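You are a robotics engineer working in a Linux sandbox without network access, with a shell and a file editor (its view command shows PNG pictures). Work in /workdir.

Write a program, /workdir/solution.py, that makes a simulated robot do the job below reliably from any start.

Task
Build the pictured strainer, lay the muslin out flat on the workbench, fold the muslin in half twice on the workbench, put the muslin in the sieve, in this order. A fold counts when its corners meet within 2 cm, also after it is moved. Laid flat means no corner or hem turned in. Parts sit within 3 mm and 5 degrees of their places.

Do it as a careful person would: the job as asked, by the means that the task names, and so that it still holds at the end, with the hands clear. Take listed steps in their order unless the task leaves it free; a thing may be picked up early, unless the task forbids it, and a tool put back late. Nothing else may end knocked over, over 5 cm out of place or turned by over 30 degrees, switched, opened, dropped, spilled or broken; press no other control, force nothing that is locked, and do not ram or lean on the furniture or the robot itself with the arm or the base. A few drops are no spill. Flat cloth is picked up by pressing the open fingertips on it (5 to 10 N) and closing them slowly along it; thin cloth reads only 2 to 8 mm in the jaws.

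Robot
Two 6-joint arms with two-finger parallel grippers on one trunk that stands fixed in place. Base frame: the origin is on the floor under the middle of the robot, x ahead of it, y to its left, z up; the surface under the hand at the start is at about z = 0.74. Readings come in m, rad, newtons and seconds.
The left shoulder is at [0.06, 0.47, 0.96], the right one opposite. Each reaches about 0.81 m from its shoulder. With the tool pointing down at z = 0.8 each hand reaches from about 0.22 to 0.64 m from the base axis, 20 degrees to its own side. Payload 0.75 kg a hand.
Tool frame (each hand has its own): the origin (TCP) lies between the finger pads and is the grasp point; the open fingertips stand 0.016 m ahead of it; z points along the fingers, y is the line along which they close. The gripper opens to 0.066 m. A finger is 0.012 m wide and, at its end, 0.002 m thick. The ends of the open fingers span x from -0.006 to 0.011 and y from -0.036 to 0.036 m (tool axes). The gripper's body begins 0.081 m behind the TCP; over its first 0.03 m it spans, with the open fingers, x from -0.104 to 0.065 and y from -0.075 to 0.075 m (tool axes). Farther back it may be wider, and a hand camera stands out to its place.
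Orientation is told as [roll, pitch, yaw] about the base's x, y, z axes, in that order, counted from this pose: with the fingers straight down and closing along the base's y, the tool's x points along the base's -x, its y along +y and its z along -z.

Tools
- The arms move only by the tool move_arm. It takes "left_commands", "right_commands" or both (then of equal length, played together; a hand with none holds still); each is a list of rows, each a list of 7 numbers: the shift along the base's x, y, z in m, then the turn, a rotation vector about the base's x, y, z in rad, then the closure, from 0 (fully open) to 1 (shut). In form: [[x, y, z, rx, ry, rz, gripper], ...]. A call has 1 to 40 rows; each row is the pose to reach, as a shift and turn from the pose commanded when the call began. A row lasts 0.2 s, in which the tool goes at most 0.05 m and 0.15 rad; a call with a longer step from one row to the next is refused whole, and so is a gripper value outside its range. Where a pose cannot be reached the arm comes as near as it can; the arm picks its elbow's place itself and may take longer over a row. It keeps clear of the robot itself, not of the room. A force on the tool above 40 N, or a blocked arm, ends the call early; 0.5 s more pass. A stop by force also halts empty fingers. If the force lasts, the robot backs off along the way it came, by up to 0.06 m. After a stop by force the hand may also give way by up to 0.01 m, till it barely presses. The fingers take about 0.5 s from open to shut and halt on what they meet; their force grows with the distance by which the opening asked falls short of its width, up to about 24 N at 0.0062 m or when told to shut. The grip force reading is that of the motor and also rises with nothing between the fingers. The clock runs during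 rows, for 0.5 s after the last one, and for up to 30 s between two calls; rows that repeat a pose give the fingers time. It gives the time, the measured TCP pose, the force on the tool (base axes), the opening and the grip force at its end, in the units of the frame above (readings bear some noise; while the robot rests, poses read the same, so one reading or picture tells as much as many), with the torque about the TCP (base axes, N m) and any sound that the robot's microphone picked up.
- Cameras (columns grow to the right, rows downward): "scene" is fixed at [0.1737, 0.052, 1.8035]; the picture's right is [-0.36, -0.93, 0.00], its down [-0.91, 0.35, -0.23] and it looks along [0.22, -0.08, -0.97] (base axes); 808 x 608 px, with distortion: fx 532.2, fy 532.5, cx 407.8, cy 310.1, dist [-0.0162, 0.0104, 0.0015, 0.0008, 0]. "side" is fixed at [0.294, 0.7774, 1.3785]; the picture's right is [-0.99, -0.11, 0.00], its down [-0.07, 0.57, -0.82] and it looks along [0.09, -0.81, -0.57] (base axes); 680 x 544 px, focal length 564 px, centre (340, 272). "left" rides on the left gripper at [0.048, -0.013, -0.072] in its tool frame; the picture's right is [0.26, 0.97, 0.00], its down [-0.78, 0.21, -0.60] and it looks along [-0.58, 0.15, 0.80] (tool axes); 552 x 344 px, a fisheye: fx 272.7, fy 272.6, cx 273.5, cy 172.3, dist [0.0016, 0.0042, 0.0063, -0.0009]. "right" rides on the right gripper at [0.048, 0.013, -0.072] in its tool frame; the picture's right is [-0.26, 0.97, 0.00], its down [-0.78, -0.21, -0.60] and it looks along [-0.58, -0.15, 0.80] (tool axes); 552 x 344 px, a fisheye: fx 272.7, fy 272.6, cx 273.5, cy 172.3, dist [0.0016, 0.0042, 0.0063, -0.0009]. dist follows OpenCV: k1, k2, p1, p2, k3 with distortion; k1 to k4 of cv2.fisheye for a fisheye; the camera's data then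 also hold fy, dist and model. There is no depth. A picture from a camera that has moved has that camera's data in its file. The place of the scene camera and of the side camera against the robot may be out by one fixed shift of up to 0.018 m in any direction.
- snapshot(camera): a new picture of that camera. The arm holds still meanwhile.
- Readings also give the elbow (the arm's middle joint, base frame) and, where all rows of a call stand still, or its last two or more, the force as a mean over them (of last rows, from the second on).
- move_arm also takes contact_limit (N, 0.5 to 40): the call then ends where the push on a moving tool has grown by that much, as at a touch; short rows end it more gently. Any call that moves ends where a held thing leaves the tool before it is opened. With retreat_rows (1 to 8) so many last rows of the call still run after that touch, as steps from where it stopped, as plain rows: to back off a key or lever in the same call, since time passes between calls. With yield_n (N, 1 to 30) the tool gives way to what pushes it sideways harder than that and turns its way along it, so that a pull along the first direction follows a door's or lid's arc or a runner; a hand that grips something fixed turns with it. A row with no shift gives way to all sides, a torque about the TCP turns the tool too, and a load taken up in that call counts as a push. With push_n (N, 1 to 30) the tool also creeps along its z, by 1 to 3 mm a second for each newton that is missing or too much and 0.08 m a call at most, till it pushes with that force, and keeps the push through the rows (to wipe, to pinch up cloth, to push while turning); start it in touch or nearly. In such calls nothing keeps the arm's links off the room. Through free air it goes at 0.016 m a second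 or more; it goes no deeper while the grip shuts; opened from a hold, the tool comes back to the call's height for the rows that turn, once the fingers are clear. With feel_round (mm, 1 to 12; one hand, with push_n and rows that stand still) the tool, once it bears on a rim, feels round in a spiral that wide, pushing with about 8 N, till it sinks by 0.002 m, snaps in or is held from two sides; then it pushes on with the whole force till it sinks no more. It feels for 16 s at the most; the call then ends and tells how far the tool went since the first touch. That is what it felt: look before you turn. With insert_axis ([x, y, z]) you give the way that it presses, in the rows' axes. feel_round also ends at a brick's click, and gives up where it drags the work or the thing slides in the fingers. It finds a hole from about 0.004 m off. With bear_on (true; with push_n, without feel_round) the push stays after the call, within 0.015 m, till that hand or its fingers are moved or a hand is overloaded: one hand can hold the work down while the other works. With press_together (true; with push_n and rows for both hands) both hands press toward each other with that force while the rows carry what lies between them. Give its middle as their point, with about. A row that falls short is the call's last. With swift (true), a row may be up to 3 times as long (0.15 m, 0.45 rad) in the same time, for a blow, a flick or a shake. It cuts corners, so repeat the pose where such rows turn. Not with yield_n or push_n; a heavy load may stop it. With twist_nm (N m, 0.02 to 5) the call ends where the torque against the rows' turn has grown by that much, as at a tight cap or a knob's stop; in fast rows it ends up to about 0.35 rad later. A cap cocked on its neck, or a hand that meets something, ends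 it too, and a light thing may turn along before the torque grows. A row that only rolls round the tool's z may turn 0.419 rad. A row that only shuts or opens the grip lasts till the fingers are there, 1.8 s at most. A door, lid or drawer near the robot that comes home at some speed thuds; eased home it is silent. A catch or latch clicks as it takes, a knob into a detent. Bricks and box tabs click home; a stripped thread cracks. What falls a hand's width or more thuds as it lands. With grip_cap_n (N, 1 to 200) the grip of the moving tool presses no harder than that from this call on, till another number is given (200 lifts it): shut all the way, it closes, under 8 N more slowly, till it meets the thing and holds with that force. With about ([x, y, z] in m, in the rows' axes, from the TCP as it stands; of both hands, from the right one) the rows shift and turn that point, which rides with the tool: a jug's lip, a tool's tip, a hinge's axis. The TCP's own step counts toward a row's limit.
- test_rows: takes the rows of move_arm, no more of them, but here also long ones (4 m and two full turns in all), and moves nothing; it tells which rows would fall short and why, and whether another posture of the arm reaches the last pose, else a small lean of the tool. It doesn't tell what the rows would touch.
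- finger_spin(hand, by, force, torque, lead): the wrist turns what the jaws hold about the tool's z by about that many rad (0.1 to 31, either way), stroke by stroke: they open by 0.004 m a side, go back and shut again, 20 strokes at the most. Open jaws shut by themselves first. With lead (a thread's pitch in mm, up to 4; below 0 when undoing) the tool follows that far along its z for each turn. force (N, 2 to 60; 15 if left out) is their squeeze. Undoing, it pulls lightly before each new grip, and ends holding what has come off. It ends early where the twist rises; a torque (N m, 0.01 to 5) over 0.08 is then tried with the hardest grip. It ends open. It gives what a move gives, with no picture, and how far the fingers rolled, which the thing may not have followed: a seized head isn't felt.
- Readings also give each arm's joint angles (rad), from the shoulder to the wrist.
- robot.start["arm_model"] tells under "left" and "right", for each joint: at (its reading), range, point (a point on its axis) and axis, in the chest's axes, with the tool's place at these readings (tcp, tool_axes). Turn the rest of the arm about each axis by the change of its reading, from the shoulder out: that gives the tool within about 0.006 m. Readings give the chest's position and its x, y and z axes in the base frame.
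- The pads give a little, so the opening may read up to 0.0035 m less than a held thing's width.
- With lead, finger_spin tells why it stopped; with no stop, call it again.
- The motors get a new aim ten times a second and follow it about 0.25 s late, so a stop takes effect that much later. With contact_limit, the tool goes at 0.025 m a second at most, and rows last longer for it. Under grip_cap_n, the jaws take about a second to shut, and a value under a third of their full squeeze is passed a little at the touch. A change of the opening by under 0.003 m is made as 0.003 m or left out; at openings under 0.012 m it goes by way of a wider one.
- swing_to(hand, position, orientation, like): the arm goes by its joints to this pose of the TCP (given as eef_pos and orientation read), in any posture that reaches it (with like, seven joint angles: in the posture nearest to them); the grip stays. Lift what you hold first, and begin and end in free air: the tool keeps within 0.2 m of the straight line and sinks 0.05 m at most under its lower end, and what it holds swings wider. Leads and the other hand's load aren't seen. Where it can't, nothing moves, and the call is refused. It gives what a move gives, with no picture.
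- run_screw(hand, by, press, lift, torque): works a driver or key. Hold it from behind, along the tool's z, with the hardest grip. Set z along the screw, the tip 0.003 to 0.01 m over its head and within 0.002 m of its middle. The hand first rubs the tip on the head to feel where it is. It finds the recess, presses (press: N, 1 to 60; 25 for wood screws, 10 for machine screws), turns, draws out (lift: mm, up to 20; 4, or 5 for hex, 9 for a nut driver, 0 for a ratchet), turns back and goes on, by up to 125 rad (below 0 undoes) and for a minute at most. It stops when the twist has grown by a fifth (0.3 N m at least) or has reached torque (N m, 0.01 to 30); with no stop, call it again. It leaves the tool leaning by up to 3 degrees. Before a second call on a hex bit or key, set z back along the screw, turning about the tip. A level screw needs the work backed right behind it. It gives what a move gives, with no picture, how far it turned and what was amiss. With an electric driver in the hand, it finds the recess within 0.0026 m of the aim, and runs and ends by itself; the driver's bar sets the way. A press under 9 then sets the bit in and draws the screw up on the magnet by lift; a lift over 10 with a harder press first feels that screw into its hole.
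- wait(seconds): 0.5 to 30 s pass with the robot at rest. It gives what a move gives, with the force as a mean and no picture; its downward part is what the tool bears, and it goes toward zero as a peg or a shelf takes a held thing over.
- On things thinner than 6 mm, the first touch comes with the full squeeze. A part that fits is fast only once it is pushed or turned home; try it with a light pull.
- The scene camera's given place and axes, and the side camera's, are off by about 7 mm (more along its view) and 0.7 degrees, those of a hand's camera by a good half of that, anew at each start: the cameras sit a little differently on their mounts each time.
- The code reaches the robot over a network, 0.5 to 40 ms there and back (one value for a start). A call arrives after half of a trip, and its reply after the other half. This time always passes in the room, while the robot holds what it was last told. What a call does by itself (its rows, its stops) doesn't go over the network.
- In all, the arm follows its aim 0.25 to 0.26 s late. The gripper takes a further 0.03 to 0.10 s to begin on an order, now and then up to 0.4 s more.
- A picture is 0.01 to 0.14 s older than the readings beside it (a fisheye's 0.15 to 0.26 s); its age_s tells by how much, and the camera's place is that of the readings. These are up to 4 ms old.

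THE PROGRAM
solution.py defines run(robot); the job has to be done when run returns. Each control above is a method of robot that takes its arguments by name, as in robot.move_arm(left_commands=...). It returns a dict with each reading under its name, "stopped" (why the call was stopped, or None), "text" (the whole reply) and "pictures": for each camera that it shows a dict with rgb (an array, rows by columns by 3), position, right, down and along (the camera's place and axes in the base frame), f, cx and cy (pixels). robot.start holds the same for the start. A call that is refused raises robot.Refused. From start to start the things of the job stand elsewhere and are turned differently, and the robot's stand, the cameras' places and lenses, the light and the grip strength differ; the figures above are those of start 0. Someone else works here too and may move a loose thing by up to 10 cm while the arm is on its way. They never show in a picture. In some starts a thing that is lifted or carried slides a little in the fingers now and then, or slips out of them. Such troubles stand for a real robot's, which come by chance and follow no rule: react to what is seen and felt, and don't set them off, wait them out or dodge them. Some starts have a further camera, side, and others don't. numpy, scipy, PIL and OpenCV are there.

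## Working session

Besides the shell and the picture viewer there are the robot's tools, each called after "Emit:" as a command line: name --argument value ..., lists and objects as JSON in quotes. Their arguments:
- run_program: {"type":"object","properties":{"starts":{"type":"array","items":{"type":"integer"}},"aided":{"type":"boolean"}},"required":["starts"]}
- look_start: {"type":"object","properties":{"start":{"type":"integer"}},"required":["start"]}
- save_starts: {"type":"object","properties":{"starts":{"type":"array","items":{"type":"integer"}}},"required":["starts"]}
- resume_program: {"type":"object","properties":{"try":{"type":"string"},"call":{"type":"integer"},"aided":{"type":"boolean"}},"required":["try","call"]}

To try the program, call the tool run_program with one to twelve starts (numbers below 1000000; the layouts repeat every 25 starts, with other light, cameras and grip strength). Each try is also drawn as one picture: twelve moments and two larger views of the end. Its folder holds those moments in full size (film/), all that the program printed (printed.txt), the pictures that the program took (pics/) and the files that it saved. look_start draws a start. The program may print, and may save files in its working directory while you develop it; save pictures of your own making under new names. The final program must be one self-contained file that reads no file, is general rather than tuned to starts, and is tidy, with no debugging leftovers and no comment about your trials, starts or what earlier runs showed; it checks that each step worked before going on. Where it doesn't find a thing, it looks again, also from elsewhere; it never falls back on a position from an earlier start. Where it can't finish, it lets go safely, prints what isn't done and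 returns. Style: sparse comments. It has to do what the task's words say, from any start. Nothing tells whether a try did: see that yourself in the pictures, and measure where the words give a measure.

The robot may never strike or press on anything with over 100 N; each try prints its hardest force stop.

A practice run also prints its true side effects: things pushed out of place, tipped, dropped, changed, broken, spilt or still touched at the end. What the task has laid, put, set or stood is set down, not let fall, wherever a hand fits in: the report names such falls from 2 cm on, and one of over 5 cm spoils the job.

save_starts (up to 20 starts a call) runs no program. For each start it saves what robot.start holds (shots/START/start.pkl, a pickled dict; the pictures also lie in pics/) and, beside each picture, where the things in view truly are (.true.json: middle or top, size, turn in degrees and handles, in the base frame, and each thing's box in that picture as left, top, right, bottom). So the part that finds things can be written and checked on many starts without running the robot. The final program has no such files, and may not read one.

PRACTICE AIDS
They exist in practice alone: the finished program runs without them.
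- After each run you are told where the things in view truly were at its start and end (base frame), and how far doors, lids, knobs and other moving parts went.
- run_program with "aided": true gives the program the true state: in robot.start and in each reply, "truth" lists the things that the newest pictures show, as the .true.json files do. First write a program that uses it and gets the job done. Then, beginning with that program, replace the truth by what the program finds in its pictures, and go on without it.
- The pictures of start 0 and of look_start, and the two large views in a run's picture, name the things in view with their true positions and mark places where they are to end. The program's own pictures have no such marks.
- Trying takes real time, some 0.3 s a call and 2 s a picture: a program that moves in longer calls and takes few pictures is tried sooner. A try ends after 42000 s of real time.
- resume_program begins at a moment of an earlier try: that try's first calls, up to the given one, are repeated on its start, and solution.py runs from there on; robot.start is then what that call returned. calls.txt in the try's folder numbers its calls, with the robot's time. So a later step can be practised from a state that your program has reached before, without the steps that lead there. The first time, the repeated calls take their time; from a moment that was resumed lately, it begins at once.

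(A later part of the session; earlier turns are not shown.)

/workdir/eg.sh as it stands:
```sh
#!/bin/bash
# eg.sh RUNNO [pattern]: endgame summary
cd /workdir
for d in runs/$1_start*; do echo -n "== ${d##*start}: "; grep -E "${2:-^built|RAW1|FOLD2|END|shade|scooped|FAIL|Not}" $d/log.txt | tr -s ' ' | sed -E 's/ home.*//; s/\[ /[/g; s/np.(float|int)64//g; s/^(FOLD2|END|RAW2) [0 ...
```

Emit:
run_program --starts '[50,51,52,54,56,57,59,60,62,63,65,66]' --aided true

```text
start 50: the program ran to its end; ended at 633 s after 484 calls; force stops 0; side effects: none; picture: runs/077_start50/film.png
truly, at the start (base frame, m): bamboo leg middle [0.314, 0.178, 0.81], turned 91.0 degrees; bamboo leg middle [0.315, 0.118, 0.81], turned 91.0 degrees; bamboo leg middle [0.317, 0.058, 0.81], turned 91.0 degrees; bamboo leg middle [0.318, -0.002, 0.81], turned 91.0 degrees; sieve middle [0.529, 0.282, 0.772], turned -100.0 degrees; muslin middle [0.435, -0.242, 0.758], its own corners [[0.53, -0.269, 0.742], [0.497, -0.192, 0.741], [0.368, -0.155, 0.742], [0.414, -0.341, 0.741]], 26% lying open; workbench top [0.593, -0.23, 0.74], turned 91.0 degrees; sieve top [0.529, 0.282, 0.772], turned 80.0 degrees; parts board middle [0.44, 0.151, 0.75], turned -89.0 degrees; drip stand middle [0.478, 0.032, 0.771], turned -89.0 degrees
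truly, at the end (base frame, m): bamboo leg middle [0.436, 0.17, 0.816], turned 95.0 degrees; bamboo leg middle [0.437, -0.006, 0.816], turned 78.0 degrees; bamboo leg middle [0.613, -0.005, 0.816], turned 68.0 degrees; sieve middle [0.525, 0.082, 0.883], turned -89.0 degrees; muslin middle [0.357, -0.196, 0.755], its own corners [[0.382, -0.227, 0.741], [0.419, -0.294, 0.744], [0.405, -0.292, 0.741], [0.393, -0.187, 0.74]], 22% lying open; workbench top [0.593, -0.23, 0.74], turned 91.0 degrees; sieve top [0.525, 0.082, 0.883], turned 91.0 degrees; basket middle [0.384, -0.605, 0.765], turned -89.0 degrees; folded yellow t-shirt middle [0.437, 0.602, 0.769], turned -87.0 degrees; folded yellow t-shirt middle [0.454, 0.608, 0.749], turned -90.0 degrees
truly, parts that move: yellow key slides from 0 (shut) to 2 (open) mm: -0 at the start, -0 to -0 on the way, -0 at the end

start 51: the program ran to its end; ended at 558 s after 389 calls; force stops 0; side effects: none; picture: runs/077_start51/film.png
truly, at the start (base frame, m): bamboo leg middle [0.395, 0.148, 0.81], turned 85.0 degrees; bamboo leg middle [0.391, 0.088, 0.81], turned 85.0 degrees; bamboo leg middle [0.386, 0.028, 0.81], turned 85.0 degrees; bamboo leg middle [0.381, -0.032, 0.81], turned 85.0 degrees; sieve middle [0.58, 0.251, 0.772], turned -92.0 degrees; muslin middle [0.426, -0.311, 0.761], its own corners [[0.517, -0.313, 0.748], [0.454, -0.26, 0.741], [0.347, -0.268, 0.742], [0.426, -0.421, 0.747]], 22% lying open; workbench top [0.63, -0.288, 0.74], turned 85.0 degrees; sieve top [0.58, 0.251, 0.772], turned 88.0 degrees; parts board middle [0.518, 0.108, 0.75], turned -95.0 degrees; drip stand middle [0.543, -0.015, 0.771], turned -95.0 degrees; basket middle [0.382, -0.639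, 0.765], turned -95.0 degrees
truly, at the end (base frame, m): bamboo leg middle [0.695, 0.119, 0.816], turned 137.0 degrees; bamboo leg middle [0.52, 0.137, 0.816], turned 88.0 degrees; bamboo leg middle [0.502, -0.038, 0.816], turned 73.0 degrees; bamboo leg middle [0.677, -0.056, 0.816], turned 62.0 degrees; sieve middle [0.599, 0.04, 0.883], turned -96.0 degrees; muslin middle [0.603, 0.029, 0.9], its own corners [[0.709, -0.074, 0.918], [0.547, 0.11, 0.884], [0.533, 0.117, 0.887], [0.553, 0.099, 0.907]], 29% lying open; workbench top [0.63, -0.288, 0.74], turned 85.0 degrees; sieve top [0.599, 0.04, 0.883], turned 84.0 degrees; basket middle [0.382, -0.639, 0.765], turned -95.0 degrees
truly, parts that move: yellow key slides from 0 (shut) to 2 (open) mm: -0 at the start, -0 to -0 on the way, -0 at the end

start 52: the program ran to its end; ended at 519 s after 381 calls; force stops 0; side effects: none; picture: runs/077_start52/film.png
truly, at the start (base frame, m): bamboo leg middle [0.392, 0.387, 0.81], turned 87.0 degrees; bamboo leg middle [0.389, 0.327, 0.81], turned 87.0 degrees; bamboo leg middle [0.385, 0.267, 0.81], turned 87.0 degrees; bamboo leg middle [0.382, 0.207, 0.81], turned 87.0 degrees; sieve middle [0.557, 0.467, 0.772], turned -93.0 degrees; muslin middle [0.46, -0.065, 0.761], its own corners [[0.55, -0.058, 0.748], [0.495, -0.015, 0.741], [0.384, -0.01, 0.741], [0.458, -0.168, 0.741]], 22% lying open; workbench top [0.637, -0.043, 0.74], turned 87.0 degrees; sieve top [0.557, 0.467, 0.772], turned 87.0 degrees; drip stand middle [0.543, 0.228, 0.771], turned -93.0 degrees; parts board middle [0.515, 0.35, 0.75], turned -93.0 degrees
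truly, at the end (base frame, m): bamboo leg middle [0.618, 0.134, 0.816], turned 127.0 degrees; bamboo leg middle [0.63, 0.31, 0.816], turned 107.0 degrees; bamboo leg middle [0.442, 0.147, 0.816], turned 112.0 degrees; bamboo leg middle [0.455, 0.323, 0.816], turned 60.0 degrees; sieve middle [0.536, 0.229, 0.883], turned -94.0 degrees; muslin middle [0.531, 0.229, 0.886], its own corners [[0.477, 0.302, 0.884], [0.478, 0.3, 0.885], [0.474, 0.301, 0.888], [0.474, 0.293, 0.896]], 26% lying open; workbench top [0.637, -0.043, 0.74], turned 87.0 degrees; sieve top [0.536, 0.229, 0.883], turned 86.0 degrees; basket middle [0.397, -0.4, 0.765], turned -93.0 degrees; parts board middle [0.515, 0.35, 0.75], turned -93.0 degrees; steel platter middle [0.572, -0.41, 0.752], turned -93.0 degrees; drip stand middle [0.536, 0.229, 0.771], turned -94.0 degrees; small balance middle [0.496, -0.621, 0.772], turned -93.0 degrees; yellow key middle [0.416, -0.666, 0.773], slid to -0.0 (shut 0.0, open 0.002)
truly, parts that move: yellow key slides from 0 (shut) to 2 (open) mm: -0 at the start, -0 to -0 on the way, -0 at the end

start 54: the program ran to its end; ended at 669 s after 504 calls; force stops 2, the hardest at 46 N; side effects: none; picture: runs/077_start54/film.png
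truly, at the start (base frame, m): bamboo leg middle [0.324, 0.265, 0.81], turned 93.0 degrees; bamboo leg middle [0.327, 0.205, 0.81], turned 93.0 degrees; bamboo leg middle [0.33, 0.145, 0.81], turned 93.0 degrees; bamboo leg middle [0.333, 0.086, 0.81], turned 93.0 degrees; sieve middle [0.48, 0.363, 0.772], turned -87.0 degrees; muslin middle [0.525, -0.177, 0.761], its own corners [[0.617, -0.199, 0.753], [0.577, -0.119, 0.74], [0.462, -0.1, 0.741], [0.528, -0.247, 0.741]], 23% lying open; workbench top [0.613, -0.136, 0.74], turned 93.0 degrees; sieve top [0.48, 0.363, 0.772], turned 93.0 degrees; drip stand middle [0.491, 0.123, 0.771], turned -87.0 degrees; parts board middle [0.451, 0.241, 0.75], turned -87.0 degrees
truly, at the end (base frame, m): bamboo leg middle [0.593, 0.043, 0.816], turned 147.0 degrees; bamboo leg middle [0.584, 0.219, 0.816], turned 102.0 degrees; bamboo leg middle [0.409, 0.21, 0.816], turned 103.0 degrees; bamboo leg middle [0.417, 0.034, 0.816], turned 85.0 degrees; sieve middle [0.501, 0.127, 0.883], turned -87.0 degrees; muslin middle [0.471, 0.118, 0.893], its own corners [[0.437, 0.201, 0.898], [0.457, 0.199, 0.898], [0.493, 0.199, 0.891], [0.473, 0.2, 0.917]], 18% lying open; workbench top [0.613, -0.136, 0.74], turned 93.0 degrees; sieve top [0.501, 0.127, 0.883], turned 93.0 degrees; basket middle [0.412, -0.516, 0.765], turned -87.0 degrees; folded yellow t-shirt middle [0.437, 0.692, 0.769], turned -86.0 degrees; folded yellow t-shirt middle [0.454, 0.698, 0.749], turned -89.0 degrees
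truly, parts that move: yellow key slides from 0 (shut) to 2 (open) mm: -0 at the start, -0 to -0 on the way, -0 at the end

start 56: the program ran to its end; ended at 547 s after 392 calls; force stops 0; side effects: none; picture: runs/077_start56/film.png
truly, at the start (base frame, m): bamboo leg middle [0.317, 0.139, 0.81], turned 94.0 degrees; bamboo leg middle [0.321, 0.079, 0.81], turned 94.0 degrees; bamboo leg middle [0.325, 0.02, 0.81], turned 94.0 degrees; bamboo leg middle [0.328, -0.04, 0.81], turned 94.0 degrees; sieve middle [0.471, 0.239, 0.772], turned -86.0 degrees; muslin middle [0.464, -0.278, 0.761], its own corners [[0.551, -0.231, 0.747], [0.47, -0.208, 0.741], [0.379, -0.236, 0.746], [0.506, -0.35, 0.741]], 20% lying open; workbench top [0.612, -0.258, 0.74], turned 94.0 degrees; sieve top [0.471, 0.239, 0.772], turned 94.0 degrees; drip stand middle [0.486, 0.0, 0.771], turned -86.0 degrees; parts board middle [0.444, 0.117, 0.75], turned -86.0 degrees; leaflet middle [0.773, -0.098, 0.873], turned -96.0 degrees
truly, at the end (base frame, m): bamboo leg middle [0.613, 0.138, 0.816], turned 163.0 degrees; bamboo leg middle [0.438, 0.125, 0.816], turned 97.0 degrees; bamboo leg middle [0.451, -0.05, 0.816], turned 81.0 degrees; bamboo leg middle [0.626, -0.037, 0.816], turned 72.0 degrees; sieve middle [0.533, 0.045, 0.883], turned -86.0 degrees; muslin middle [0.529, 0.034, 0.887], its own corners [[0.497, 0.092, 0.889], [0.472, 0.105, 0.884], [0.453, 0.103, 0.884], [0.484, 0.107, 0.896]], 29% lying open; workbench top [0.612, -0.258, 0.74], turned 94.0 degrees; sieve top [0.533, 0.045, 0.883], turned 94.0 degrees; basket middle [0.417, -0.641, 0.765], turned -86.0 degrees; parts board middle [0.445, 0.117, 0.75], turned -86.0 degrees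; steel platter middle [0.591, -0.63, 0.752], turned -86.0 degrees; small balance middle [0.542, -0.848, 0.772], turned -86.0 degrees; drip stand middle [0.532, 0.044, 0.771], turned -86.0 degrees; yellow key middle [0.467, -0.903, 0.773], slid to -0.0 (shut 0.0, open 0.002)
truly, parts that move: yellow key slides from 0 (shut) to 2 (open) mm: -0 at the start, -0 to -0 on the way, -0 at the end

start 57: the program ran to its end; ended at 485 s after 359 calls; force stops 0; side effects: none; picture: runs/077_start57/film.png
truly, at the start (base frame, m): bamboo leg middle [0.333, 0.177, 0.81], turned 92.0 degrees; bamboo leg middle [0.335, 0.117, 0.81], turned 92.0 degrees; bamboo leg middle [0.338, 0.057, 0.81], turned 92.0 degrees; bamboo leg middle [0.341, -0.003, 0.81], turned 92.0 degrees; sieve middle [0.527, 0.3, 0.772], turned -179.0 degrees; muslin middle [0.421, -0.257, 0.759], its own corners [[0.503, -0.301, 0.753], [0.475, -0.23, 0.741], [0.354, -0.194, 0.743], [0.378, -0.354, 0.741]], 24% lying open; workbench top [0.62, -0.226, 0.74], turned 92.0 degrees; sieve top [0.527, 0.3, 0.772], turned 1.0 degrees; parts board middle [0.459, 0.152, 0.75], turned -88.0 degrees; drip stand middle [0.499, 0.034, 0.771], turned -88.0 degrees
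truly, at the end (base frame, m): bamboo leg middle [0.627, 0.183, 0.816], turned 155.0 degrees; bamboo leg middle [0.451, 0.175, 0.816], turned 100.0 degrees; bamboo leg middle [0.459, -0.001, 0.816], turned 81.0 degrees; bamboo leg middle [0.635, 0.006, 0.816], turned 40.0 degrees; sieve middle [0.544, 0.091, 0.883], turned -177.0 degrees; muslin middle [0.542, 0.079, 0.889], its own corners [[0.485, 0.147, 0.892], [0.491, 0.134, 0.884], [0.478, 0.145, 0.893], [0.49, 0.139, 0.89]], 25% lying open; workbench top [0.62, -0.226, 0.74], turned 92.0 degrees; sieve top [0.544, 0.091, 0.883], turned 93.0 degrees; basket middle [0.417, -0.605, 0.765], turned -88.0 degrees; parts board middle [0.459, 0.152, 0.75], turned -88.0 degrees; steel platter middle [0.592, -0.598, 0.752], turned -88.0 degrees; drip stand middle [0.543, 0.091, 0.771], turned -88.0 degrees; small balance middle [0.538, -0.815, 0.772], turned -88.0 degrees; yellow key middle [0.462, -0.869, 0.773], slid to -0.0 (shut 0.0, open 0.002)
truly, parts that move: yellow key slides from 0 (shut) to 2 (open) mm: -0 at the start, -0 to -0 on the way, -0 at the end

start 59: the program ran to its end; ended at 650 s after 550 calls; force stops 0; side effects: none; picture: runs/077_start59/film.png
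truly, at the start (base frame, m): bamboo leg middle [0.329, 0.134, 0.81], turned 85.0 degrees; bamboo leg middle [0.324, 0.074, 0.81], turned 85.0 degrees; bamboo leg middle [0.318, 0.014, 0.81], turned 85.0 degrees; bamboo leg middle [0.313, -0.046, 0.81], turned 85.0 degrees; sieve middle [0.579, 0.204, 0.772], turned -97.0 degrees; muslin middle [0.324, -0.352, 0.758], its own corners [[0.412, -0.332, 0.745], [0.351, -0.282, 0.741], [0.24, -0.344, 0.743], [0.33, -0.441, 0.74]], 21% lying open; workbench top [0.559, -0.304, 0.74], turned 85.0 degrees; sieve top [0.579, 0.204, 0.772], turned 83.0 degrees; drip stand middle [0.475, -0.031, 0.771], turned -95.0 degrees; parts board middle [0.451, 0.092, 0.75], turned -95.0 degrees; basket middle [0.306, -0.653, 0.765], turned -95.0 degrees
truly, at the end (base frame, m): bamboo leg middle [0.629, 0.093, 0.816], turned 144.0 degrees; bamboo leg middle [0.454, 0.113, 0.816], turned 89.0 degrees; bamboo leg middle [0.433, -0.062, 0.816], turned 71.0 degrees; bamboo leg middle [0.608, -0.082, 0.816], turned 59.0 degrees; sieve middle [0.532, 0.015, 0.883], turned -97.0 degrees; muslin middle [0.341, -0.248, 0.745], its own corners [[0.255, -0.233, 0.741], [0.278, -0.187, 0.743], [0.252, -0.215, 0.745], [0.28, -0.194, 0.754]], 27% lying open; workbench top [0.559, -0.304, 0.74], turned 85.0 degrees; sieve top [0.532, 0.015, 0.883], turned 83.0 degrees; basket middle [0.306, -0.653, 0.765], turned -95.0 degrees; folded yellow t-shirt middle [0.501, 0.54, 0.769], turned -94.0 degrees; folded yellow t-shirt middle [0.519, 0.544, 0.749], turned -97.0 degrees; steel platter middle [0.481, -0.669, 0.752], turned -95.0 degrees
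truly, parts that move: yellow key slides from 0 (shut) to 2 (open) mm: -0 at the start, -0 to -0 on the way, -0 at the end

start 60: the program ran to its end; ended at 505 s after 501 calls; force stops 0; side effects: none; picture: runs/077_start60/film.png
truly, at the start (base frame, m): bamboo leg middle [0.309, 0.25, 0.81], turned 92.0 degrees; bamboo leg middle [0.311, 0.19, 0.81], turned 92.0 degrees; bamboo leg middle [0.313, 0.13, 0.81], turned 92.0 degrees; bamboo leg middle [0.315, 0.07, 0.81], turned 92.0 degrees; sieve middle [0.451, 0.341, 0.772], turned -172.0 degrees; muslin middle [0.468, -0.16, 0.757], its own corners [[0.566, -0.152, 0.741], [0.506, -0.091, 0.741], [0.41, -0.083, 0.742], [0.453, -0.269, 0.743]], 27% lying open; workbench top [0.592, -0.156, 0.74], turned 92.0 degrees; sieve top [0.451, 0.341, 0.772], turned 8.0 degrees; drip stand middle [0.474, 0.105, 0.771], turned -88.0 degrees; parts board middle [0.435, 0.224, 0.75], turned -88.0 degrees
truly, at the end (base frame, m): bamboo leg middle [0.568, 0.026, 0.816], turned 148.0 degrees; bamboo leg middle [0.387, 0.196, 0.816], turned 104.0 degrees; sieve middle [0.478, 0.11, 0.883], turned -178.0 degrees; muslin middle [0.48, 0.098, 0.886], its own corners [[0.405, 0.151, 0.896], [0.423, 0.143, 0.884], [0.409, 0.154, 0.888], [0.407, 0.152, 0.894]], 27% lying open; workbench top [0.592, -0.156, 0.74], turned 92.0 degrees; sieve top [0.478, 0.11, 0.883], turned 92.0 degrees; basket middle [0.387, -0.533, 0.765], turned -88.0 degrees; parts board middle [0.435, 0.224, 0.75], turned -88.0 degrees; steel platter middle [0.562, -0.527, 0.752], turned -88.0 degrees; drip stand middle [0.478, 0.111, 0.771], turned -88.0 degrees; small balance middle [0.506, -0.744, 0.772], turned -88.0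 degrees; yellow key middle [0.43, -0.797, 0.773], slid to -0.0 (shut 0.0, open 0.002)
truly, parts that move: yellow key slides from 0 (shut) to 2 (open) mm: -0 at the start, -0 to -0 on the way, -0 at the end

start 62: the program ran to its end; ended at 580 s after 430 calls; force stops 0; side effects: none; picture: runs/077_start62/film.png
truly, at the start (base frame, m): bamboo leg middle [0.353, 0.161, 0.81], turned 86.0 degrees; bamboo leg middle [0.348, 0.101, 0.81], turned 86.0 degrees; bamboo leg middle [0.344, 0.041, 0.81], turned 86.0 degrees; bamboo leg middle [0.339, -0.019, 0.81], turned 86.0 degrees; sieve middle [0.515, 0.276, 0.772], turned -7.0 degrees; muslin middle [0.388, -0.272, 0.76], its own corners [[0.469, -0.305, 0.743], [0.452, -0.231, 0.741], [0.343, -0.184, 0.741], [0.37, -0.362, 0.741]], 23% lying open; workbench top [0.589, -0.273, 0.74], turned 86.0 degrees; sieve top [0.515, 0.276, 0.772], turned 173.0 degrees; parts board middle [0.475, 0.121, 0.75], turned -94.0 degrees; drip stand middle [0.501, -0.001, 0.771], turned -94.0 degrees; basket middle [0.342, -0.626, 0.765], turned -94.0 degrees; steel platter middle [0.517, -0.639, 0.752], turned -94.0 degrees
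truly, at the end (base frame, m): bamboo leg middle [0.651, 0.127, 0.816], turned 137.0 degrees; bamboo leg middle [0.476, 0.146, 0.816], turned 91.0 degrees; bamboo leg middle [0.457, -0.029, 0.816], turned 70.0 degrees; bamboo leg middle [0.632, -0.049, 0.816], turned 61.0 degrees; sieve middle [0.555, 0.049, 0.883], turned -6.0 degrees; muslin middle [0.552, 0.042, 0.887], its own corners [[0.483, 0.097, 0.893], [0.484, 0.095, 0.893], [0.48, 0.097, 0.884], [0.481, 0.099, 0.891]], 26% lying open; workbench top [0.589, -0.273, 0.74], turned 86.0 degrees; sieve top [0.555, 0.049, 0.883], turned 84.0 degrees; basket middle [0.342, -0.626, 0.765], turned -94.0 degrees; parts board middle [0.475, 0.121, 0.75], turned -94.0 degrees; steel platter middle [0.517, -0.639, 0.752], turned -94.0 degrees; drip stand middle [0.554, 0.049, 0.771], turned -96.0 degrees; small balance middle [0.437, -0.849, 0.772], turned -94.0 degrees; yellow key middle [0.356, -0.892, 0.773], slid to -0.0 (shut 0.0, open 0.002)
truly, parts that move: yellow key slides from 0 (shut) to 2 (open) mm: -0 at the start, -0 to -0 on the way, -0 at the end

start 63: the program ran to its end; ended at 629 s after 388 calls; force stops 0; side effects: none; picture: runs/077_start63/film.png
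truly, at the start (base frame, m): bamboo leg middle [0.296, 0.266, 0.81], turned 97.0 degrees; bamboo leg middle [0.303, 0.206, 0.81], turned 97.0 degrees; bamboo leg middle [0.31, 0.147, 0.81], turned 97.0 degrees; bamboo leg middle [0.317, 0.087, 0.81], turned 97.0 degrees; sieve middle [0.535, 0.38, 0.772], turned 8.0 degrees; muslin middle [0.517, -0.193, 0.76], its own corners [[0.613, -0.18, 0.748], [0.549, -0.131, 0.741], [0.449, -0.156, 0.741], [0.525, -0.291, 0.741]], 21% lying open; workbench top [0.611, -0.116, 0.74], turned 97.0 degrees; sieve top [0.535, 0.38, 0.772], turned -172.0 degrees; parts board middle [0.424, 0.25, 0.75], turned -83.0 degrees; drip stand middle [0.472, 0.135, 0.771], turned -83.0 degrees
truly, at the end (base frame, m): bamboo leg middle [0.563, 0.059, 0.816], turned 157.0 degrees; bamboo leg middle [0.542, 0.234, 0.816], turned 97.0 degrees; bamboo leg middle [0.367, 0.213, 0.816], turned 107.0 degrees; bamboo leg middle [0.388, 0.039, 0.816], turned 89.0 degrees; sieve middle [0.466, 0.136, 0.883], turned 7.0 degrees; muslin middle [0.455, -0.191, 0.743], its own corners [[0.582, -0.046, 0.741], [0.319, -0.086, 0.753], [0.358, -0.265, 0.741], [0.596, -0.315, 0.754]], 93% lying open; workbench top [0.611, -0.116, 0.74], turned 97.0 degrees; sieve top [0.466, 0.136, 0.883], turned 97.0 degrees; folded yellow t-shirt middle [0.381, 0.699, 0.769], turned -82.0 degrees; basket middle [0.435, -0.508, 0.765], turned -83.0 degrees; folded yellow t-shirt middle [0.398, 0.707, 0.749], turned -85.0 degrees
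truly, parts that move: yellow key slides from 0 (shut) to 2 (open) mm: -0 at the start, -0 to -0 on the way, -0 at the end

start 65: the program ran to its end; ended at 634 s after 400 calls; force stops 0; side effects: none; picture: runs/077_start65/film.png
truly, at the start (base frame, m): bamboo leg middle [0.337, 0.137, 0.81], turned 93.0 degrees; bamboo leg middle [0.34, 0.077, 0.81], turned 93.0 degrees; bamboo leg middle [0.343, 0.018, 0.81], turned 93.0 degrees; bamboo leg middle [0.345, -0.042, 0.81], turned 93.0 degrees; sieve middle [0.522, 0.253, 0.772], turned 98.0 degrees; muslin middle [0.522, -0.311, 0.764], its own corners [[0.613, -0.333, 0.741], [0.562, -0.274, 0.741], [0.469, -0.23, 0.785], [0.526, -0.384, 0.741]], 23% lying open; workbench top [0.624, -0.265, 0.74], turned 93.0 degrees; sieve top [0.522, 0.253, 0.772], turned -82.0 degrees; parts board middle [0.463, 0.113, 0.75], turned -87.0 degrees; drip stand middle [0.504, -0.005, 0.771], turned -87.0 degrees; basket middle [0.422, -0.645, 0.765], turned -87.0 degrees; steel platter middle [0.597, -0.637, 0.752], turned -87.0 degrees; leaflet middle [0.766, 0.065, 0.873], turned -88.0 degrees
truly, at the end (base frame, m): bamboo leg middle [0.46, 0.136, 0.816], turned 95.0 degrees; bamboo leg middle [0.469, -0.04, 0.816], turned 79.0 degrees; bamboo leg middle [0.644, -0.031, 0.816], turned 70.0 degrees; sieve middle [0.552, 0.052, 0.883], turned 93.0 degrees; muslin middle [0.436, -0.282, 0.743], its own corners [[0.295, -0.156, 0.745], [0.56, -0.147, 0.743], [0.577, -0.414, 0.745], [0.316, -0.411, 0.759]], 94% lying open; workbench top [0.624, -0.265, 0.74], turned 93.0 degrees; sieve top [0.552, 0.052, 0.883], turned 93.0 degrees; folded yellow t-shirt middle [0.452, 0.564, 0.769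], turned -86.0 degrees; basket middle [0.422, -0.645, 0.765], turned -87.0 degrees; folded yellow t-shirt middle [0.469, 0.57, 0.749], turned -89.0 degrees

start 66: the program ran to its end; ended at 712 s after 492 calls; force stops 0; side effects: none; picture: runs/077_start66/film.png
truly, at the start (base frame, m): bamboo leg middle [0.328, 0.351, 0.81], turned 92.0 degrees; bamboo leg middle [0.33, 0.291, 0.81], turned 92.0 degrees; bamboo leg middle [0.333, 0.231, 0.81], turned 92.0 degrees; bamboo leg middle [0.336, 0.171, 0.81], turned 92.0 degrees; sieve middle [0.512, 0.465, 0.772], turned -10.0 degrees; muslin middle [0.499, -0.123, 0.759], its own corners [[0.584, -0.093, 0.748], [0.516, -0.046, 0.741], [0.424, -0.097, 0.773], [0.525, -0.211, 0.74]], 21% lying open; workbench top [0.615, -0.052, 0.74], turned 92.0 degrees; sieve top [0.512, 0.465, 0.772], turned 170.0 degrees; drip stand middle [0.494, 0.208, 0.771], turned -88.0 degrees; parts board middle [0.454, 0.326, 0.75], turned -88.0 degrees; basket middle [0.412, -0.432, 0.765], turned -88.0 degrees
truly, at the end (base frame, m): bamboo leg middle [0.585, 0.128, 0.816], turned 142.0 degrees; bamboo leg middle [0.41, 0.305, 0.816], turned 104.0 degrees; bamboo leg middle [0.409, 0.129, 0.816], turned 87.0 degrees; sieve middle [0.498, 0.217, 0.883], turned -1.0 degrees; muslin middle [0.486, 0.183, 0.899], its own corners [[0.462, 0.257, 0.927], [0.443, 0.271, 0.891], [0.537, 0.106, 0.882], [0.43, 0.247, 0.897]], 23% lying open; workbench top [0.615, -0.052, 0.74], turned 92.0 degrees; sieve top [0.498, 0.217, 0.883], turned 89.0 degrees; basket middle [0.412, -0.432, 0.765], turned -88.0 degrees; yellow key middle [0.457, -0.695, 0.773], slid to -0.0 (shut 0.0, open 0.002)
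truly, parts that move: yellow key slides from 0 (shut) to 2 (open) mm: -0 at the start, -0 to -0 on the way, -0 at the end
```

```bash
cd /workdir; ./eg.sh 077 "^built|RAW1|pinch B|RAW2|COMB|WIPED|FOLD2|END|FAIL|SLIP" | sed -E 's/(COMB|WIPED) [0-9]+ \[[^]]*\]/\1/g; s/ z \[[^]]*\]//g; s/gap ([0-9]+) [0-9]+/g\1/g; s/\[\(.run[^;]*//g'
```

```text
== 50: built 243;RAW1 475 L [18 -3] R [10 7]; pinch B0 r1.8 t40 s0;RAW2 [12 -1] [22 -16] [-28 -139] g143;COMB [3 1] [28 8] [77 -116] g140;WIPED [1 0] [16 10] [28 -63] g74;FOLD2 [3 2] [17 12] [25 -61] g74; SLIP folded;FAIL Slip() [('work', 2550), ('pick_up', 2471), ('folded', 2341)];FAIL Failure('time') ;
== 51: built 280;RAW1 410 L [-14 6] R [-21 27]; pinch B0 r2.8 t48 s0;RAW2 [-15 10] [3 -6] [24 5] g39;COMB [-13 -13] [8 -7] [7 8] g29;WIPED [-14 -13] [8 -8] [8 5] g28;FOLD2 [-12 -15] [10 -7] [10 2] g27;END [-15 6] [7 -10] [177 -170] g260;FAIL Failure('the muslin does not lie folded in the sieve') ;
== 52: built 241;RAW1 381 L [7 -12] R [3 2]; pinch B0 r3.0 t49 s0;RAW2 [7 -10] [-1 -6] [5 -7] g12;COMB [3 -6] [-4 -5] [6 -4] g10;WIPED [2 -6] [-5 -5] [0 -5] g7;FOLD2 [2 -3] [-4 -5] [-2 -4] g6;END [1 -2] [-3 -1] [-2 -9] g9;
== 54: built 222;RAW1 455 L [1 -9] R [0 13]; pinch B0 r3.2 t34 s0;RAW2 [-13 -8] [29 0] [28 -2] g43;COMB [-6 -15] [17 15] [16 10] g37;WIPED [-8 -14] [5 12] [7 10] g29;FOLD2 [-7 -15] [5 11] [8 8] g28;END [-20 3] [16 0] [36 -2] g56;FAIL Failure('the muslin does not lie folded in the sieve') ;
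== 56: built 280;RAW1 397 L [-9 -9] R [-4 8]; pinch B0 r1.5 t41 s0; pinch B1 r1.9 t40 s0;RAW2 [-18 0] [13 7] [14 -15] g35;COMB [-12 -18] [3 8] [16 3] g35;WIPED [-14 -17] [1 8] [14 3] g35;FOLD2 [-17 -13] [1 6] [14 4] g36;END [-19 -1] [12 1] [24 -15] g45;
== 57: built 236;RAW1 343 L [-10 -3] R [7 14]; pinch B0 r2.0 t59 s0;RAW2 [-7 0] [32 -13] [13 6] g41;COMB [-1 -5] [29 8] [3 4] g33;WIPED [-2 -7] [31 8] [0 3] g37;FOLD2 [-1 -2] [21 6] [1 4] g24;END [-13 11] [-1 5] [-6 13] g17;
== 59: built 248;RAW1 376 L [-34 -37] R [16 -10]; pinch B0 r2.2 t59 s0;RAW2 [-26 -33] [16 1] [17 -9] g54;COMB [4 -40] [7 -5] [8 -28] g40;WIPED [-2 -39] [5 -6] [-2 -28] g39;FOLD2 [-3 -38] [3 -9] [-1 -31] g38; SLIP pick_up;FAIL Slip() [('work', 2550), ('pick_up', 2484)];FAIL Failure('time') ;
== 60: built 256;RAW1 357 L [-7 -4] R [2 10]; pinch B0 r2.2 t55 s0;RAW2 [-6 -1] [-2 -9] [19 -36] g43;COMB [-4 -4] [7 -7] [2 -10] g11;WIPED [-4 -3] [-1 -8] [-2 -10] g10;FOLD2 [-3 0] [1 -4] [0 -9] g9;END [-14 11] [-16 10] [-18 9] g20;
== 62: built 241;RAW1 422 L [9 -2] R [-6 1]; pinch B0 r3.1 t59 s0;RAW2 [9 -3] [-2 -3] [5 -7] g11;COMB [2 1] [4 0] [10 0] g10;WIPED [1 1] [2 2] [6 1] g6;FOLD2 [1 3] [4 3] [7 3] g7;END [1 2] [3 0] [4 -2] g5;
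== 63: built 226; SLIP lead;FAIL Failure('time') ;
== 65: built 239; SLIP stretch;FAIL Failure('time') ;
== 66: built 208; SLIP take;RAW1 514 L [25 -4] R [0 48]; pinch B0 r2.2 t36 s0;RAW2 [33 2] [-4 -27] [22 -29] g47;COMB [2 24] [21 -20] [21 9] g48;WIPED [6 24] [12 -21] [20 12] g46;FOLD2 [1 21] [12 -22] [18 4] g45;END [19 -15] [-14 -24] [89 -168] g190;FAIL Failure('the muslin does not lie folded in the sieve') ;
```

```bash
cd /workdir && ls && wc -l src/*.py && cat mk.sh && cat eg.sh && du -sh runs
```

```text
__pycache__
bak_src.tgz
big.pkl
bl.sh
cl.sh
corners.npy
crops.py
devlib.py
e1.py
e2.py
ed.py
eg.sh
fake.py
fakestrip.py
flib.py
hands.py
heaps.pkl
last.sh
lg.sh
m3.sh
mk.sh
mock.py
mock2.py
mock3.py
mock3_all.py
mock3_one.py
mock3_stages.py
mock3_stages_old.py
pics
pv.py
raw.py
rl.sh
runs
sheet.py
shots
show.py
smoke.py
smokeb.py
solution.py
src
src_v1
src_v10
src_v11
src_v12
src_v13
src_v2
src_v3
src_v4
src_v5
src_v6
src_v7
src_v8
src_v9
st.py
start0
states
t7.py
t80.py
t81.py
t82.py
t83.py
t84.py
t85.py
tags.py
tr.py
v
vv.py
   307 src/arm.py
    62 src/arm0.py
   166 src/base.py
   446 src/build.py
   129 src/calib.py
   154 src/cloth.py
   180 src/dev.py
   177 src/edges.py
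    34 src/exp1.py
    33 src/exp10.py
    16 src/exp11.py
    67 src/exp12.py
    31 src/exp13.py
    25 src/exp14.py
    68 src/exp15.py
    85 src/exp16.py
     5 src/exp17.py
    26 src/exp18.py
    27 src/exp19.py
    24 src/exp2.py
    16 src/exp20.py
    14 src/exp21.py
    30 src/exp22.py
    13 src/exp23.py
    27 src/exp24.py
    34 src/exp25.py
    10 src/exp26.py
    31 src/exp27.py
    26 src/exp28.py
    18 src/exp3.py
    16 src/exp4.py
    13 src/exp5.py
    20 src/exp6.py
     9 src/exp7.py
    67 src/exp8.py
    37 src/exp9.py
   765 src/fold.py
   464 src/fold_gather.py
   192 src/fold_old.py
   521 src/fold_roll.py
    54 src/job.py
    19 src/main.py
   192 src/parts.py
   171 src/reach.py
     3 src/var.py
  4824 total
#!/bin/bash
cd /workdir; cat src/base.py src/edges.py src/arm.py src/reach.py src/parts.py src/calib.py $(ls src/cloth.py 2>/dev/null) src/job.py $(ls src/build.py src/fold.py 2>/dev/null) "$@" > solution.py; python3 -m py_compile solution.py
#!/bin/bash
# eg.sh RUNNO [pattern]: endgame summary
cd /workdir
for d in runs/$1_start*; do echo -n "== ${d##*start}: "; grep -E "${2:-^built|RAW1|FOLD2|END|shade|scooped|FAIL|Not}" $d/log.txt | tr -s ' ' | sed -E 's/ home.*//; s/\[ /[/g; s/np.(float|int)64//g; s/^(FOLD2|END|RAW2) [0-9]+ \[[^]]*\]/\1/; s/ # [0-9]+//' | cut -c1-100 | tr '\n' ';'; echo; done
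3.8G	runs
```

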